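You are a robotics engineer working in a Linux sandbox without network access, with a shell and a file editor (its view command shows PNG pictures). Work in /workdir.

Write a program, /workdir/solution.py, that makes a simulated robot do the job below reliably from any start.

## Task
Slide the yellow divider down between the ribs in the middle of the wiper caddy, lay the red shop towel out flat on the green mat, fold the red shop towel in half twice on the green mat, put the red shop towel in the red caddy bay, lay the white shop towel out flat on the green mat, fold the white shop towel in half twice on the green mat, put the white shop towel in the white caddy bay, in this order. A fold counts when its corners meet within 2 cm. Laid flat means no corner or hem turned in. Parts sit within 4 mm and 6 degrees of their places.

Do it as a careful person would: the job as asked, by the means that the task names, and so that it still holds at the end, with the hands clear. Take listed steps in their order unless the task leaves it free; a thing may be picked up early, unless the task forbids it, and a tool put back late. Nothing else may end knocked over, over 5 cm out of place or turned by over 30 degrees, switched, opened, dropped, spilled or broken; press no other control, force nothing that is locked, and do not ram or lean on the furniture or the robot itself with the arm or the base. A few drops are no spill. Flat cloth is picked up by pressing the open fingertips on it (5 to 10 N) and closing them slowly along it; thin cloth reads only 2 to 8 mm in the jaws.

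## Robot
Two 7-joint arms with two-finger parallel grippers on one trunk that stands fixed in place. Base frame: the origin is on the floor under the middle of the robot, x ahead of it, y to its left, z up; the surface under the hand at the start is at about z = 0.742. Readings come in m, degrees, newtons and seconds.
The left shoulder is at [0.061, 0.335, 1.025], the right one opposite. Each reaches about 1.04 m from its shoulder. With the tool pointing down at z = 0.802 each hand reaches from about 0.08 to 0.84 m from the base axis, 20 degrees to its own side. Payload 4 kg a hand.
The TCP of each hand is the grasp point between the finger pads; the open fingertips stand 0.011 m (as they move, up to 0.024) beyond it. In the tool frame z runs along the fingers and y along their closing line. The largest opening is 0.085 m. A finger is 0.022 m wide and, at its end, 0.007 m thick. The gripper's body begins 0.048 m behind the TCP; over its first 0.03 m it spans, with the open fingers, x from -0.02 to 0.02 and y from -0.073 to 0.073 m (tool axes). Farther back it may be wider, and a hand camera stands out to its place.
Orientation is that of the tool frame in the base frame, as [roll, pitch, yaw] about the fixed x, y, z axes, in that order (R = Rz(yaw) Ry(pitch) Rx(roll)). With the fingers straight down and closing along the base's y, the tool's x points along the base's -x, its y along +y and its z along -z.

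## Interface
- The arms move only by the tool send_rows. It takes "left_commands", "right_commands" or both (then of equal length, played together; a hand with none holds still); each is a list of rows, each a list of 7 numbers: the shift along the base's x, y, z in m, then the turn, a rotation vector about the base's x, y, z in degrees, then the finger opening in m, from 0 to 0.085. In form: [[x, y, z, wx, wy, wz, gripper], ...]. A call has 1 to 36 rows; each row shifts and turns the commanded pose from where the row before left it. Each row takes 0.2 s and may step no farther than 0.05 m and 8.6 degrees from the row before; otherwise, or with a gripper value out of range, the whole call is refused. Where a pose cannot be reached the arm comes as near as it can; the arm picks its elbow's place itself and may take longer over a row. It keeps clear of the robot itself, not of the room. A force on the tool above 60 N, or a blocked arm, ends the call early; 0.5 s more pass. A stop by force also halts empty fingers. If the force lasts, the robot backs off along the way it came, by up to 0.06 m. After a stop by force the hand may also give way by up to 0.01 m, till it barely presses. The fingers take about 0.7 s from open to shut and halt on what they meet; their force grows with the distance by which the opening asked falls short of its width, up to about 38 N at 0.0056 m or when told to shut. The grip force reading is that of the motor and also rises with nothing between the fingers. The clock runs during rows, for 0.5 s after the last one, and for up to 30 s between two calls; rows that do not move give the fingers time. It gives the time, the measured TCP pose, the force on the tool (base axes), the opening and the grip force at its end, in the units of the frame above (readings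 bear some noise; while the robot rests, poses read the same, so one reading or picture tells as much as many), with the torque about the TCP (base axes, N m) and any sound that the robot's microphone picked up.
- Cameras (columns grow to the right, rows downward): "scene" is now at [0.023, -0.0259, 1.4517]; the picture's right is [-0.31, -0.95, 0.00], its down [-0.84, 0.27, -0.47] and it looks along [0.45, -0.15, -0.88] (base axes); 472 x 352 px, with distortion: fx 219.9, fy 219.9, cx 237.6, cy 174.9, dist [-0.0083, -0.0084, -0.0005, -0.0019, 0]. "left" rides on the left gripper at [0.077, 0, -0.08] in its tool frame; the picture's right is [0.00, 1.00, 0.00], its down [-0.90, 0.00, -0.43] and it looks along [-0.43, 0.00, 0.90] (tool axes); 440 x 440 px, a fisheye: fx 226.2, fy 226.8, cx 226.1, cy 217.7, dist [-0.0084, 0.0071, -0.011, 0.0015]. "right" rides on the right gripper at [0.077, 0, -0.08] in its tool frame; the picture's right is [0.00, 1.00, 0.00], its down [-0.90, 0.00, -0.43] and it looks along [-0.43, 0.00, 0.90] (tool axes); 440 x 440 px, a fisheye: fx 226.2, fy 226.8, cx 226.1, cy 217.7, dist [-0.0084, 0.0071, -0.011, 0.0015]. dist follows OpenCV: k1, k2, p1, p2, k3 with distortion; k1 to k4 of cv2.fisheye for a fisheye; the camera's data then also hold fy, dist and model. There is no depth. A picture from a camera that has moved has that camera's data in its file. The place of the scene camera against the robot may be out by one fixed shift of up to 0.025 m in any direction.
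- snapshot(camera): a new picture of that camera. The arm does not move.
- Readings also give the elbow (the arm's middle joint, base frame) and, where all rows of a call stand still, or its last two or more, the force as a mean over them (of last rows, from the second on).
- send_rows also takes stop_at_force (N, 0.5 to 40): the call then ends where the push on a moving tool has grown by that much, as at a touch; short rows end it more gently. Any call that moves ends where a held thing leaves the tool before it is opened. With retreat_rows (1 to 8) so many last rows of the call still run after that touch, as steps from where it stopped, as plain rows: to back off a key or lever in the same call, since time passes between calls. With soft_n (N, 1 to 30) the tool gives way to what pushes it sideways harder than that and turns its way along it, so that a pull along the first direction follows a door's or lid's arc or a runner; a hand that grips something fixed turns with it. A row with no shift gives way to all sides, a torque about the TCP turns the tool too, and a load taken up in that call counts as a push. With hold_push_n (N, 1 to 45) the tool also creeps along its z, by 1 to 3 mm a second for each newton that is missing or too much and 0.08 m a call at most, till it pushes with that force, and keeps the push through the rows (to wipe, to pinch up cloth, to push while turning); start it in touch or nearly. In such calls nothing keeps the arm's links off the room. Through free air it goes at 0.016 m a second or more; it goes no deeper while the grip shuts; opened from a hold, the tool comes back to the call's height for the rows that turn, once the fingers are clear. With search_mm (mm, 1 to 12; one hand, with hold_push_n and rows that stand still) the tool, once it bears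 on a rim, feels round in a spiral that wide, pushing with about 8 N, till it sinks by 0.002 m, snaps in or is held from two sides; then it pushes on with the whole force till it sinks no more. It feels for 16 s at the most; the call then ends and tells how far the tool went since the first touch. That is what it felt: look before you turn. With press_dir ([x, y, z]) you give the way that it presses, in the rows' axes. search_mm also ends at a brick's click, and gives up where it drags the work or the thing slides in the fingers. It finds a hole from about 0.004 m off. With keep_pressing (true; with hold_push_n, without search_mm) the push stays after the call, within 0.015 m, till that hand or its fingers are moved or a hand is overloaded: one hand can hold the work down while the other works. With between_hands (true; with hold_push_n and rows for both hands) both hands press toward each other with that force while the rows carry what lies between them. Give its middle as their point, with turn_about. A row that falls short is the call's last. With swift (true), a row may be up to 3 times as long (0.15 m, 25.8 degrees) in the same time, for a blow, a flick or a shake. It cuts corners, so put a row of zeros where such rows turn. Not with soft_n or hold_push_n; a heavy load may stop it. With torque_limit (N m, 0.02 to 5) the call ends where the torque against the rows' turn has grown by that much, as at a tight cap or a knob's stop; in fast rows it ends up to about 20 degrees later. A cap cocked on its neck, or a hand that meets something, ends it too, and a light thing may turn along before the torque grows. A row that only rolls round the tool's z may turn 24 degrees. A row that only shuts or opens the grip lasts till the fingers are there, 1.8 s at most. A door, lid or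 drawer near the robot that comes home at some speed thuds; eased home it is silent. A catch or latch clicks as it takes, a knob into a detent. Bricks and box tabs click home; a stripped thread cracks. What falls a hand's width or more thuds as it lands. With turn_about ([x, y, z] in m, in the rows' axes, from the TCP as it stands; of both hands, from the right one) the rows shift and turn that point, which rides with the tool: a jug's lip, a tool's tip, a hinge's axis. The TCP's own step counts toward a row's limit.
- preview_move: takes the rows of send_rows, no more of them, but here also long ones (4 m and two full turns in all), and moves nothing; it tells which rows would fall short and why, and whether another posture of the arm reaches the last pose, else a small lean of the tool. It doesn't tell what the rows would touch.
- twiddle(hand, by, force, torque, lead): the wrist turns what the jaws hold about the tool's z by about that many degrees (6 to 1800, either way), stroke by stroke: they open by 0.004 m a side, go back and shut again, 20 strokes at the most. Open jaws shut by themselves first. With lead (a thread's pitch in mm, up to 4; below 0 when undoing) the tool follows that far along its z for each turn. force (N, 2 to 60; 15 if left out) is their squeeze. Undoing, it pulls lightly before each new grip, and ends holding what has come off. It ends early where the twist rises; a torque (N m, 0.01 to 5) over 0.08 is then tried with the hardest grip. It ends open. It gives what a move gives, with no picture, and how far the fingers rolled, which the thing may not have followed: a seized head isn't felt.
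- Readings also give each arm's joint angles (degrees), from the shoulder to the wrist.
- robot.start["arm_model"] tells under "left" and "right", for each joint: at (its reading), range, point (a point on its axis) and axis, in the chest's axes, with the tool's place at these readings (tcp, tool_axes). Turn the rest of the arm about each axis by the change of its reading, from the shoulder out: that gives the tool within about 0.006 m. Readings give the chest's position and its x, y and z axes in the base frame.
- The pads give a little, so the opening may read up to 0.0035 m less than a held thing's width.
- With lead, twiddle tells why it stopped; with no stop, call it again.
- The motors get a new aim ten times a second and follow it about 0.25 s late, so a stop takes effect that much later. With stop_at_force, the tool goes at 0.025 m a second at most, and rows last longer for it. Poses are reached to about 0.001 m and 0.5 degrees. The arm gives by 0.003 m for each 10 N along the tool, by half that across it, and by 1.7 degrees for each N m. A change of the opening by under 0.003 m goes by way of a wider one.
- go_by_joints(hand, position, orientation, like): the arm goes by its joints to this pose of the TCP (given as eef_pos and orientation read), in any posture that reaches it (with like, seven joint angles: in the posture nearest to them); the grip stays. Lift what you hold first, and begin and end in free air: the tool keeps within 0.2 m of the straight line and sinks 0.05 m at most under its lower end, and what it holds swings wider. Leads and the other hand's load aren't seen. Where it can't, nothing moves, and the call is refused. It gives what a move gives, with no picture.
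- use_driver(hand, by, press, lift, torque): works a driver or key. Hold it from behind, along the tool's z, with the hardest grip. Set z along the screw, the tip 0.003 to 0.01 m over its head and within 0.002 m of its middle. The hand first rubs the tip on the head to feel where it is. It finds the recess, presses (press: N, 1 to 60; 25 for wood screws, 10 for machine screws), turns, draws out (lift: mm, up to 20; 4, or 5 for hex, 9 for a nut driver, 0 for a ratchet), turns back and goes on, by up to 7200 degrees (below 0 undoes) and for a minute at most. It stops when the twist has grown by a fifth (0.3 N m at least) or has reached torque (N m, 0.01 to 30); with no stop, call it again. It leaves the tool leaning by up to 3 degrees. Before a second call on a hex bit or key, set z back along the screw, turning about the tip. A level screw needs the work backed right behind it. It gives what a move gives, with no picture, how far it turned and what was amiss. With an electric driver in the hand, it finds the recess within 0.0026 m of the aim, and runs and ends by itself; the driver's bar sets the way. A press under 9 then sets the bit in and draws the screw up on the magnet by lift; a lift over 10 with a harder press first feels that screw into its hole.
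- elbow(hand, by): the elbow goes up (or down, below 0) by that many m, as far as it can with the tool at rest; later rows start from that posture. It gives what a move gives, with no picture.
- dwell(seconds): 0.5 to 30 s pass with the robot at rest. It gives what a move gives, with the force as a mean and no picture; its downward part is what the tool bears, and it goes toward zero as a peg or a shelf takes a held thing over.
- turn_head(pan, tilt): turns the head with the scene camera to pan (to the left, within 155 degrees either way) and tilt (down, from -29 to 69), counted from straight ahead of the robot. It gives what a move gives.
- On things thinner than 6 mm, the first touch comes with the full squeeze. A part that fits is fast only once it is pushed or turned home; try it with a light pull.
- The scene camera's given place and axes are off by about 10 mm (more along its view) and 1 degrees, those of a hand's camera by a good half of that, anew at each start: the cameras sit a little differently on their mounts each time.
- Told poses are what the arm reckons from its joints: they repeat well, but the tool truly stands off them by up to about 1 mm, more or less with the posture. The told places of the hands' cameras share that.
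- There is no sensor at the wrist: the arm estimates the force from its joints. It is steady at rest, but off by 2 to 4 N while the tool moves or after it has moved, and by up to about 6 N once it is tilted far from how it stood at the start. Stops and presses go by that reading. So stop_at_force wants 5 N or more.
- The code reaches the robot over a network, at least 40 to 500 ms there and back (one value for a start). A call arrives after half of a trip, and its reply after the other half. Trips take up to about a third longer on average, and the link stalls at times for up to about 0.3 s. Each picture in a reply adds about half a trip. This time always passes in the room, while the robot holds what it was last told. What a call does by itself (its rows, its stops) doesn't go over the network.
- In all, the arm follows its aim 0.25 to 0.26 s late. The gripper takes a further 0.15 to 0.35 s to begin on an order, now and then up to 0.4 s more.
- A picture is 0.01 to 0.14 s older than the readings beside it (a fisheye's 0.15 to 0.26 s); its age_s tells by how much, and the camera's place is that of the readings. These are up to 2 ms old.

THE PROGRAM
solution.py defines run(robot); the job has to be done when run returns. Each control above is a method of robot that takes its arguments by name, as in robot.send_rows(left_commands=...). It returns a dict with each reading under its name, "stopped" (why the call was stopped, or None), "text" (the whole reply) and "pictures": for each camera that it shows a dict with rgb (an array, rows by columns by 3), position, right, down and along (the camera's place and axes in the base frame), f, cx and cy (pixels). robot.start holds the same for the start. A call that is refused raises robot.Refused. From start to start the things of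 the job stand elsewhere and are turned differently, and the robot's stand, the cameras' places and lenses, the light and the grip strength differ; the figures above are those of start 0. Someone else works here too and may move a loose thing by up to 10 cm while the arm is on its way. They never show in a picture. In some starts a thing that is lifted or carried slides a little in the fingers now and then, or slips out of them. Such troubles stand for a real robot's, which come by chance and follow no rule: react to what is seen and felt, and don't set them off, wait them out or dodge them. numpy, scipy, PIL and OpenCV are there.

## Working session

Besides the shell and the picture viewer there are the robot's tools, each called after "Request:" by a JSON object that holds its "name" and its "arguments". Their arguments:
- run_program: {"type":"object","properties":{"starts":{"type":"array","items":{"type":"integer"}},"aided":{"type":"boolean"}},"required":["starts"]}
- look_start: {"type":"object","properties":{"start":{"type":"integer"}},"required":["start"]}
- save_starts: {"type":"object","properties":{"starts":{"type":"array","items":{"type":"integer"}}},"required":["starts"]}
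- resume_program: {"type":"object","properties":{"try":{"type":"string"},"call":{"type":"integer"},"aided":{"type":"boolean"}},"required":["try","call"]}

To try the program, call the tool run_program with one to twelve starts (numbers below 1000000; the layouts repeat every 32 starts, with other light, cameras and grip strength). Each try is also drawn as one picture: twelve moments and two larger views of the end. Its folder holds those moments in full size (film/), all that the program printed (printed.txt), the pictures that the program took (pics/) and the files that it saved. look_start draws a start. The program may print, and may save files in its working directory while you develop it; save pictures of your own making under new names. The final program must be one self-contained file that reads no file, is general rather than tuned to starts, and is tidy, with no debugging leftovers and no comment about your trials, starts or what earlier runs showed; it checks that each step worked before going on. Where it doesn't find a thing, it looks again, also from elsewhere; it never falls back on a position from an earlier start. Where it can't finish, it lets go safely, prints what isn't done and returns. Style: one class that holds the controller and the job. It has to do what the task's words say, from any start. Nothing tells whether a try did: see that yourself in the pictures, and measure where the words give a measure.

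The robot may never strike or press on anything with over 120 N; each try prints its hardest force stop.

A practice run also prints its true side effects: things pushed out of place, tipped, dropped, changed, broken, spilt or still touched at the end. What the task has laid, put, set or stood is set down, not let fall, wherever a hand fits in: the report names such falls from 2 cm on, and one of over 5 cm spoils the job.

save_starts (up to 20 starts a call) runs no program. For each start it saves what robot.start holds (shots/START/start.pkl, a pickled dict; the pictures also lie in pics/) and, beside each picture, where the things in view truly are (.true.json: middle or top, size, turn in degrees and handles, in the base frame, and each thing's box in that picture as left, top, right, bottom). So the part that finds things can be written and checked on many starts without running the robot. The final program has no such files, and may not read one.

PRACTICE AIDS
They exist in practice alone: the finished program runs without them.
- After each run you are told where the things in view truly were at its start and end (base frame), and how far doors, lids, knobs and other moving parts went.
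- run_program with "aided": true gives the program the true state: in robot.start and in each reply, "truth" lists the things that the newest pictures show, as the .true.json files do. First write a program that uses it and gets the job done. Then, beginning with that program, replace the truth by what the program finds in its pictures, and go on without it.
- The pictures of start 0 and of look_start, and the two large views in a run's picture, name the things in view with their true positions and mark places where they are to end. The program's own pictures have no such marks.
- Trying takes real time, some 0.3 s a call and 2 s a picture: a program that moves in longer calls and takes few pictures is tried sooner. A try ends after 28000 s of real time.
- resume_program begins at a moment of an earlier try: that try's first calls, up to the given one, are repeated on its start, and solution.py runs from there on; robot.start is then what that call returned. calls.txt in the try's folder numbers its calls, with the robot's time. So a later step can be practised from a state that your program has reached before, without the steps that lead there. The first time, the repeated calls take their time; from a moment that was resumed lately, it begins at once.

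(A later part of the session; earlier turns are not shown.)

```bash
cd /workdir && cat src/70_fold.py src/80_job.py src/00_head.py; cat dev/b9.py
```

```text
    # ------------------------------------------------------------------ folding

    def is_folded(self, outline, times):
        """Whether the outline is that of the towel folded neatly so many times on the mat."""
        if times == 0:
            return self.unevenness(outline) < 1.45
        share = self.area_of(outline) * 2 ** times / TOWEL_SIDE ** 2
        excess = self.box_of(outline, self.mat[2])[1] - TOWEL_SIDE * np.array([0.5, 1 / times])
        if not (0.85 < share < 1.15 and excess.min() > -0.02 and self.overhang(outline) < 0.0):
            return False
        if times == 1:
            return excess[0] < 0.013 and excess[1] < 0.028
        return excess.max() < 0.024 and self.top_corner(outline)[2].max() < 0.014

    def line_grasps(self, outline, ends, insets, hold, twist=0.0):
        """The pinches at both ends of a fold's line, this far inside the outline and turned against that line."""
        lying, grasps = self.nearest_turn(self.bearing(ends[0] - ends[1]), 135.0), {}
        for hand, end, inset, lean, turn in zip(HANDS, ends, insets, hold["leans"], np.add(hold["turns"], twist)):
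            at = end + SIDE[hand] * (self.depth_in(outline, end) - inset) * self.unit(lying)
            grasps[hand] = self.touching(hand, at, [lying + turn], PINCH_GAP, -lean)
        return grasps

    def halve(self, lying, crease, along, way, hold):
        """Lifts the towel by the line between both hands, at the bearing `lying`, till its halves hang
        together. Trails them over the mat, to the left of that line (way 1) or to its right (way -1),
        so that it lands at `crease` with the bearing `along`."""
        tips = [self.tip_of(self.aim[hand])[:2] for hand in HANDS]
        start, half = np.mean(tips, axis=0), np.linalg.norm(tips[0] - tips[1]) / 2 + hold["taut"]
        drop = (TOWEL_SIDE - PINCH_GAP) / 2

        def poses(middle, line, height, tilt=0.0, gap=0.0):
            return {hand: self.reach(hand, [*(middle + SIDE[hand] * half * self.unit(line)), TOUCH_Z + height + 0.0002 * abs(lean)],
                                     line + turn, gap, way * tilt * self.unit(line + 90) + SIDE[hand] * lean * self.unit(line))
                    for hand, lean, turn in zip(HANDS, hold["leans"], hold["turns"])}

        def trailing(behind, height, gap=0.0):
            return poses(crease - way * (behind + PINCH_GAP / 2) * self.unit(along + 90), along, height, FOLD_TILT, gap)

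        self.attempt({**poses(start, lying, 0.04), "step": 0.012}, {**poses(start, lying, drop + 0.015), "step": 0.02})
        self.carry({**trailing(hold["drag"] + drop + 0.04, drop + 0.03), "step": 0.025}, {"rows": 3})
        self.carry({**trailing(hold["drag"] + drop + 0.01, drop), "step": 0.012}, {**trailing(drop, drop - 0.016), "step": 0.012},
                   {**trailing(drop / 2 + 0.025, drop / 2 + 0.003), "step": 0.015}, {**trailing(0.04, 0.025), "step": 0.015},
                   {**trailing(0.015, 0.012), "step": 0.012}, {**trailing(0.0, 0.006), "step": 0.01})
        self.let_go({**trailing(0.0, 0.009, 0.021), "rows": 3, "ramp": True}, {**trailing(-0.028, 0.042, 0.021), "step": 0.01})
        self.move(self.raised(HANDS, 0.07))
        self.fly(left=self.parking("left"))

    def stripe_offset(self, start, along, across, span, contrast):
        """How far `along` from a point on the towel the last view shows a printed stripe that runs
        `across`; 0 where none shows with this contrast within the span."""
        offsets, deep = np.meshgrid(np.arange(-span - 0.013, span + 0.013, 0.0005), np.arange(0.0, 0.034, 0.002))
        places = start[:2] + offsets[..., None] * along + deep[..., None] * across
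        rgb, _ = self.sample(self.towel_view, np.dstack([places, np.full(deep.shape, start[2])]))
        shade = np.log(rgb[..., 0] + 3.0).mean(axis=0)
        darkness = (gaussian_filter1d(shade, 8) - gaussian_filter1d(shade, 2)) * (np.abs(offsets[0]) < span)
        return offsets[0, np.argmax(darkness)] if darkness.max() > contrast else 0.0

    def fold_end(self, middle, inward):
        """Where the first fold meets a hem: between that hem's middle and the printed middle stripe."""
        along = self.unit(self.bearing(inward) + 90)
        start = np.r_[middle + 0.012 * inward, MAT_Z + 0.002]
        return middle + STRIPE_SHARE * self.stripe_offset(start, along, inward, 0.011, 0.01) * along

    def fold_once(self, colour, outline):
        """Halves the flat towel into a strip that runs from left to right, with its hems toward the robot."""
        outline = self.set_skew(colour, outline, -self.bias * SKEW)
        far_left, near_left, near_right, far_right = self.corners_of(outline)
        across = self.bearing(far_left + far_right - near_left - near_right) + 90
        ends = [self.fold_end((far_left + near_left) / 2, -self.unit(across)),
                self.fold_end((far_right + near_right) / 2, self.unit(across))]
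        self.pinch(colour, outline, self.line_grasps(outline, ends, (SIDE_INSET, SIDE_INSET), FIRST_FOLD))
        middle = self.on_mat(np.clip(0.52 - self.mat[0], -0.08, 0.08), np.clip(-0.04 - self.mat[1], -0.02, 0.02))
        crease = middle + TOWEL_SIDE / 4 * self.unit(self.mat[2])
        self.halve(self.bearing(ends[0] - ends[1]), crease, self.mat[2] + 90, -1, FIRST_FOLD)
        return self.locate_towel(colour, middle, 0.3)

    def middle_line(self, outline):
        """The middles of a strip's near and far edge, also where it lies askew, and the bearing across it."""
        middle, size, turn = self.box_of(outline, 180.0)
        axes = np.array([self.unit(turn), self.unit(turn + 90)])
        deep, sideways = axes @ (outline - middle).T
        edges = [(np.abs(deep) < 0.06) & (side * sideways > 0.1) for side in (1, -1)]
        line = np.mean([np.polyfit(deep[edge], sideways[edge], 1) for edge in edges], axis=0)
        crease = (deep < -0.05) & (np.abs(sideways) < 0.13)
        across = turn - np.degrees(np.polyfit(sideways[crease], deep[crease], 1)[0])
        return [middle + np.array([end, np.polyval(line, end)]) @ axes for end in (size[0] / 2, -size[0] / 2)], across

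    def hem_overlap(self, pose):
        """How far inside the hem the left hand's camera sees the edges of its fingertips stand."""
        depths, aside = np.meshgrid(np.arange(0.03, -0.012, -0.0005), np.arange(-0.03, 0.031, 0.002))
        places = (self.tip_of(pose)[:2] - (depths[..., None] + 0.45 * FINGER_WIDTH) * self.unit(pose[3])
                  + aside[..., None] * self.unit(pose[3] + 90))
        rgb, _ = self.sample(self.shoot("left"), np.dstack([places, np.full(depths.shape, MAT_Z + 0.002)]))
        redness = self.tint(rgb)[..., 0]
        cloth = redness > (np.median(redness[:, :12]) + np.percentile(redness, 85)) / 2
        return np.median(depths[0, np.argmax(cloth, axis=1)])

    def pinch_strip(self, colour, outline, ends, twist):
        """Pinches a strip at both ends of a line across it. A pinch is sure only of the layer that it touches,
        so the left hand leans and sets the edges of its fingertips on the rim of the lower one."""
        grasps = self.line_grasps(outline, ends, (HEM_INSET, CREASE_INSET), SECOND_FOLD, twist)
        self.hover(colour, outline, grasps)
        self.set_down(grasps)
        self.move({**grasps, "rows": 1})
        missing = np.clip(HEM_OVERLAP - self.hem_overlap(grasps["left"]), -0.008, 0.008)
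        grasps["left"] = self.altered(grasps["left"], by=missing * self.unit(grasps["left"][3]))
        self.take_up(outline, grasps)

    def fold_again(self, colour, outline):
        """Halves the strip into a square whose new crease faces the caddy."""
        ends, across = self.middle_line(outline)
        lying = self.nearest_turn(self.bearing(ends[0] - ends[1]), 180.0)
        slant = self.nearest_turn(across, lying, 180.0) - lying
        ends[1] = ends[0] - np.linalg.norm(ends[0] - ends[1]) * self.unit(lying + SQUARING * slant)
        self.pinch_strip(colour, outline, ends, (UNTWIST - SQUARING) * slant)
        crease = self.on_mat(np.clip(0.525 - self.mat[0], -0.08, 0.08), np.clip(-0.165 - self.mat[1], -0.152, 0.023))
        self.halve(lying + STRAIGHTEN * slant, crease, self.mat[2] + 180, 1, SECOND_FOLD)
        return self.match_corners(colour, self.locate_towel(colour, crease + TOWEL_SIDE / 4 * self.unit(self.mat[2] + 90), 0.22))

    def top_corner(self, outline):
        """The square's loose corner, the ways into the square from there, and how far along these
        the printed stripes show the top layer to fall short of that corner."""
        middle, size, turn = self.box_of(outline, self.mat[2])
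        axes = np.array([self.unit(turn), self.unit(turn - 90)])
        distances = np.linalg.norm(outline - (middle - size / 2 @ axes), axis=1)
        corner = (outline[distances < distances.min() + 0.05] @ axes.T).min(axis=0) @ axes
        short = [self.stripe_offset(np.r_[corner + 0.075 * along + 0.025 * across, MAT_Z + 0.006], along, across, 0.035, 0.045)
                 for along, across in (axes, axes[::-1])]
        return corner, axes, np.maximum(short, 0.0)

    def slide_top(self, start, along, stroke):
        """Holds the lower layers' hems at `start` down with one finger, while the other one stands
        farther `along` on the top layer and draws it back by the stroke."""
        def straddling(gap):
            return {"right": self.touching("right", start + (NUDGE_PIN + gap / 2) * along, [self.bearing(along) - 90], gap,
                                           tilt=-NUDGE_TILT * along)}

        gaps = NUDGE_GAP - np.linspace(0.0, stroke, max(int(stroke / 0.004), 1) + 1)
        self.fly(right=self.backed_off(straddling(NUDGE_GAP)["right"], 0.04))
        self.set_down(straddling(NUDGE_GAP))
        self.attempt({**straddling(NUDGE_GAP), "rows": 4}, *map(straddling, gaps[1:]), {"rows": 3},
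                     hold_push_n=NUDGE_PUSH, press_dir=DOWN)
        self.let_go({**self.raised(["right"], 0.03), "step": 0.008})

    def match_corners(self, colour, outline):
        """Slides the top layer of the square toward its loose corner till it covers the layers below."""
        for _ in range(3):
            corner, axes, short = self.top_corner(outline)
            if short.max() < 0.011 or abs(self.area_of(outline) * 4 / TOWEL_SIDE ** 2 - 1) > 0.25:
                break
            way = np.argmax(short)
            self.slide_top(corner + (short[1 - way] + 0.022) * axes[1 - way], axes[way], min(short[way] - 0.002, 0.025))
            outline = self.locate_towel(colour, outline.mean(axis=0), 0.22)
        return outline

    # ------------------------------------------------------------------ stowing

    def bay(self, colour):
        return self.caddy[:2] + BAY_OFFSET * (1 if colour == "red" else -1) * self.unit(self.caddy[2])

    def follow_caddy(self):
        """Finds the caddy anew by its seated divider, since a towel hides a bay's label."""
        view, plate = self.look_down_on(self.caddy, 0.24, self.divider_in, "divider")
        upright = np.r_[plate[0][:2], SEATED_Z], Rotation.from_euler("z", self.bearing(plate[1].as_matrix()[:, 0]), degrees=True)
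        plate, _ = self.fit_divider([view], upright, STANDING)
        self.caddy = np.r_[plate[0][:2], self.nearest_turn(self.bearing(plate[1].as_matrix()[:, 1]), self.caddy[2], 180)]

    def pinch_square(self, colour, outline):
        """Takes the folded towel by its last crease, with one finger coming in over the mat. Where the
        jaws do not read all four layers, they let go and take it at another spot. Gives its middle
        and the bearing of that crease."""
        for aside in STOW_ASIDE + np.array([0.0, -0.015, 0.01]):
            if self.holds_cloth("right"):
                out = self.unit(self.aim["right"][3] + 90)
                self.let_go({"right": self.altered(self.aim["right"], by=0.018 * out, gap=0.03), "rows": 5, "ramp": True},
                            {"right": self.altered(self.aim["right"], by=[*(0.024 * out), 0.04], gap=0.03), "step": 0.01})
                outline = self.locate_towel(colour, outline.mean(axis=0), 0.22)
            middle, size, way = self.box_of(outline, self.mat[2] - 90)
            out = self.unit(way)
            edge = middle + size[0] / 2 * out - aside * self.unit(way + 90)
            edge += self.depth_in(outline, edge) * out
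            grasp = self.touching("right", edge - (STOW_GAP / 2 - STOW_BEYOND) * out, [way - 90], STOW_GAP, tilt=STOW_TILT * out)
            self.pinch(colour, outline, {"right": grasp}, STOW_PUSH, -STOW_DRIFT * (STOW_GAP / 2 - 0.003) * out)
            if ALL_LAYERS[0] < self.gap("right") < ALL_LAYERS[1]:
                break
        return middle, way

    def stow(self, colour, outline):
        """Lifts the folded towel by its last crease and trails it over the rim into its bay."""
        self.follow_caddy()
        middle, way = self.pinch_square(colour, outline)
        out = self.unit(way)
        start = self.tip_of(self.aim["right"])[:2]
        ahead, aside = (start - middle) @ out, (start - middle) @ self.unit(way + 90)

        def pose(at, heading, height, gap=0.0):
            return {"right": self.reach("right", [*at, TOUCH_Z + height], heading - 90, gap)}

        def at_bay(behind, *rest):
            heading = self.nearest_turn(self.caddy[2], -90.0, 90)
            return pose(self.bay(colour) + (ahead - behind) * self.unit(heading) + aside * self.unit(heading + 90), heading, *rest)

        self.carry({**pose(start - 0.005 * out, way, 0.04), "step": 0.012},
                   {**pose(start - 0.04 * out, way, 0.11), "step": 0.02},
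                   {**pose(start - 0.06 * out, way, STOW_LIFT), "step": 0.02})
        self.carried_off.add(colour)
        self.carry({**at_bay(0.19, STOW_LIFT), "step": 0.02}, {"rows": 2})
        self.carry({**at_bay(0.14, 0.05 + STOW_LIFT / 2), "step": 0.012}, {**at_bay(0.07, 0.08), "step": 0.012},
                   {**at_bay(0.0, 0.04), "step": 0.012}, {**at_bay(-0.02, 0.012), "step": 0.008},
                   {**at_bay(-0.014, 0.006), "step": 0.008})
        self.let_go({**at_bay(-0.016, 0.006, 0.022), "rows": 5, "ramp": True}, {**at_bay(-0.016, 0.06, 0.022), "step": 0.01})
        if self.hangs_out(colour):
            raise RuntimeError(f"the {colour} towel hung over the caddy's rim")

    def hangs_out(self, colour):
        """Looks whether the towel lies on the rim over which it came."""
        view = self.look("right", self.looking_at("right", self.bay(colour), 0.22))
        rim = self.bay(colour) + CADDY_SIZE[1] / 2 * self.unit(self.nearest_turn(self.caddy[2] + 90, 90.0, 180))
        places = rim + np.linspace(-0.08, 0.08, 33)[:, None] * self.unit(self.caddy[2])
        rgb, _ = self.sample(view, np.c_[places, np.full(len(places), CADDY_RIM_Z)][None])
        return np.mean(self.mask_of(rgb, colour) & ((rgb[..., 0] > 170) | (colour == "red"))) > 0.15

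    def fetch_back(self, colour):
        """Takes a towel that has come to lie badly in its bay back to the mat."""
        grasps = {"right": self.touching("right", self.bay(colour), [self.nearest_turn(self.caddy[2], -180.0, 180)])}
        self.fly(settle=1, right=self.backed_off(grasps["right"], 0.08), left=self.parking("left"))
        self.set_down({"right": self.altered(grasps["right"], by=[0.0, 0.0, 0.005])})
        self.squeeze(grasps, 8.0)
        self.carry({**self.raised(grasps, 0.25), "step": 0.03})
        self.hang_and_trail("right")

    # ------------------------------------------------------------------ the job

    def get_bearings(self):
        self.find_mat()
        for hand in HANDS:
            self.unwind(hand)
        for hand in HANDS:
            self.calibrate(hand)

    def find_again(self, colour, place):
        """The towel's outline after a step has failed."""
        self.give_up_cloth()
        try:
            return self.locate_towel(colour, place)
        except RuntimeError:
            if colour not in self.carried_off:
                raise
        self.fetch_back(colour)
        return self.locate_towel(colour, self.towel_place())

    def put_away(self, colour):
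        """Spreads, folds and stows a towel. A failed step is repeated if it left the towel as it
        was; otherwise the towel is opened and spread again."""
        steps = (self.reopen, self.spread, self.fold_once, self.fold_again)
        outline, step = self.find_again(colour, None), 1
        for _ in range(30):
            try:
                if step == len(steps):
                    return self.stow(colour, outline)
                outline, step = steps[step](colour, outline), step + 1
            except RuntimeError as trouble:
                print(f"Taking up the {colour} towel again: {trouble}")
                outline, step = self.find_again(colour, outline.mean(axis=0)), max(step, 1)
            folds = step - 2
            if folds >= 0 and not self.is_folded(outline, folds):
                print(f"The {colour} towel does not lie neatly and is spread again.")
                step = 0 if folds else 1
        raise RuntimeError(f"the {colour} towel did not come out neatly folded")

    def withdraw(self):
        """Lets go of what the hands hold and takes them clear of the work."""
        if self.mat is not None:
            self.give_up_cloth()
        try:
            self.fly(**{hand: self.parking(hand) for hand in HANDS})
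        except RuntimeError as trouble:
            print(f"The hands could not be parked: {trouble}")

    def work(self):
        parts = [("finding the mat", self.get_bearings), ("fitting the divider", self.insert_divider),
                 ("spreading, folding and stowing the red towel", lambda: self.put_away("red")),
                 ("spreading, folding and stowing the white towel", lambda: self.put_away("white"))]
        failures = 0
        while parts and failures < 6:
            name, part = parts[0]
            try:
                part()
                parts, failures = parts[1:], 0
            except (RuntimeError, self.robot.Refused) as trouble:
                print(f"Trouble with {name}: {trouble}")
                failures += 1
                self.withdraw()
            except TimeoutError:
                break
        self.withdraw()
        print("Not done: " + "; ".join(name for name, _ in parts) if parts else "The job is done.")
"""Fits the divider into the wiper caddy, then spreads, folds and stows both shop towels."""
import itertools

import cv2
import numpy as np
from scipy.ndimage import gaussian_filter1d
from scipy.optimize import least_squares
from scipy.spatial.transform import Rotation

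HANDS = ("left", "right")
SIDE = {"left": 1.0, "right": -1.0}
OTHER = {"left": "right", "right": "left"}

# The robot (m). A pose is [x, y, z, yaw, lean x, lean y, opening]: the yaw turns the hand that
# points straight down, and the lean (degrees) tips its wrist toward +x or +y.
SHOULDER = np.array([0.06, 0.33, 1.025])
WRIST_TO_TCP = 0.31
WRIST_RANGE = (0.275, 0.718)
POINTING_DOWN = Rotation.from_euler("xyz", [180, 0, 180], degrees=True)
PARKED_JOINTS = [-30.0, 21.0, 0.0, 87.0, 0.0, 72.0, 120.0]
DOWN = [0.0, 0.0, -1.0]
OPEN = 0.085
FINGERTIP = 0.024
FINGER_WIDTH = 0.022

# The things (m).
MAT_Z = 0.742
TABLE_Z = MAT_Z - 0.002
TRAVEL_Z = MAT_Z + 0.13
MAT_SIZE = np.array([0.365, 0.4])
TOWEL_SIDE = 0.298
TOUCH_Z = MAT_Z + FINGERTIP + 0.003
PINCH_GAP = 0.045
TAIL = 0.014
LANDING = (30.0, 0.004)
# How each fold's line is held: both hands' lean away from the other and turn against the line,
# how far each draws it out, and how far the hems are dragged when it is laid down.
FIRST_FOLD = {"leans": (0.0, 0.0), "turns": (0.0, -180.0), "taut": 0.004, "drag": 0.03}
SECOND_FOLD = {"leans": (27.0, 6.0), "turns": (-180.0, -360.0), "taut": 0.002, "drag": 0.05}
STRIPE_SHARE = 0.3
SKEW = 0.009
UNTWIST = 1.8
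SQUARING = 0.5
HEM_OVERLAP = 0.0035
SIDE_INSET = 0.014
HEM_INSET = 0.011
CREASE_INSET = 0.018
STRAIGHTEN = 1.5
STOW_TILT = 1.5
STOW_PUSH = 14.0
FOLD_TILT = 30.0
STOW_GAP = 0.04
STOW_BEYOND = 0.007
STOW_ASIDE = 0.012
STOW_DRIFT = 1.1
SQUEEZE_STEP = 0.005
NUDGE_PUSH = 8.0
NUDGE_GAP = 0.05
NUDGE_PIN = 0.005
NUDGE_TILT = 1.5
STOW_LIFT = 0.16
ALL_LAYERS = (0.00215, 0.004)
TIME_LIMIT = 880.0
DIVIDER_SIZE = np.array([0.194, 0.006, 0.06])
DIVIDER_CORNERS = np.array(list(itertools.product((-0.5, 0.5), repeat=3))) * DIVIDER_SIZE
# How freely a fit shifts (m) and turns (degrees) the divider on its length, thickness and height.
STANDING = np.array([0.03, 0.03, 0.0003, 0.2, 0.2, 10.0])
LOOSE = np.array([0.03, 0.03, 0.03, 30.0, 15.0, 15.0])
HELD = np.array([0.02, 0.003, 0.0001, 0.1, 0.05, 1.0])
SEATED = np.array([0.003, 0.0005, 0.02, 0.1, 3.0, 0.1])
SLOT_WANDER = np.array([0.0013, 0.0009, 0.6])
CADDY_FLOOR_Z = TABLE_Z + 0.004
CADDY_RIM_Z = TABLE_Z + 0.045
SEATED_Z = CADDY_FLOOR_Z + DIVIDER_SIZE[2] / 2
CADDY_SIZE = np.array([0.4, 0.204])
BAY_OFFSET = 0.1
LABEL_SIZE = np.array([0.165, 0.17])

# Colours as log(R/G) and log(B/G), counted from the table top's.
TABLE_TINT = np.array([0.2, -0.28])
TINTS = (("table", (0.0, 0.0)), ("green", (-0.57, 0.04)), ("red", (0.5, 0.22)),
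         ("white", (-0.18, 0.26)), ("yellow", (0.03, -0.8)), ("yellow", (-0.17, -0.27)))


class TowelJob:
    """Moves the two arms, reads their cameras and does the job step by step.

    A step that goes wrong raises RuntimeError; the caller makes the hands safe and tries again.
    """

    def __init__(self, robot):
        self.robot = robot
        self.now = robot.start
        self.aim = {hand: self.measured(hand, 0.0, OPEN) for hand in HANDS}
        self.mount_error = {hand: np.zeros(6) for hand in HANDS}
        self.survey = []
        self.mat = None
        self.caddy = None
        self.towel_view = None
        self.bias = 1.0
        self.carried_off = set()
        self.slot_misses = 0
        self.doubted = np.zeros(2)


Dev.follow_caddy = lambda s: None
def run(robot):
    global LIMIT
    j = Dev(robot); k = BATCH.index(which(robot)) if which(robot) in BATCH else 0; colour = j.colour = 'red' if which(robot) in RED else 'white'
    picked = {name: v[(k // every) % len(v)] for name, (every, v) in VARY.items()}; G.update(picked)
    for n in picked:
        if n.startswith('SET'): G.update(picked[n])
    j.log('   VAR', picked)
    try:
        LIMIT = FIRST
        j.get_bearings(); j.locate_caddy()
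        o = j.spread(colour, j.locate_towel(colour))
        o = j.fold_once(colour, o)
        ok = j.is_folded(o, 1)
        if ok: o = j.fold_again(colour, o); j.is_folded(o, 2); ok = j.box_of(o)[1].max() < 0.185
        LIMIT = LAST
        if (which(robot) in REOPEN or not ok) and j.robot.t < LAST - 50: j.spread(colour, j.reopen(colour, o))
        elif ok and j.robot.t < LAST: j.stow(colour, o)
    except Exception:
        j.log(traceback.format_exc())
```

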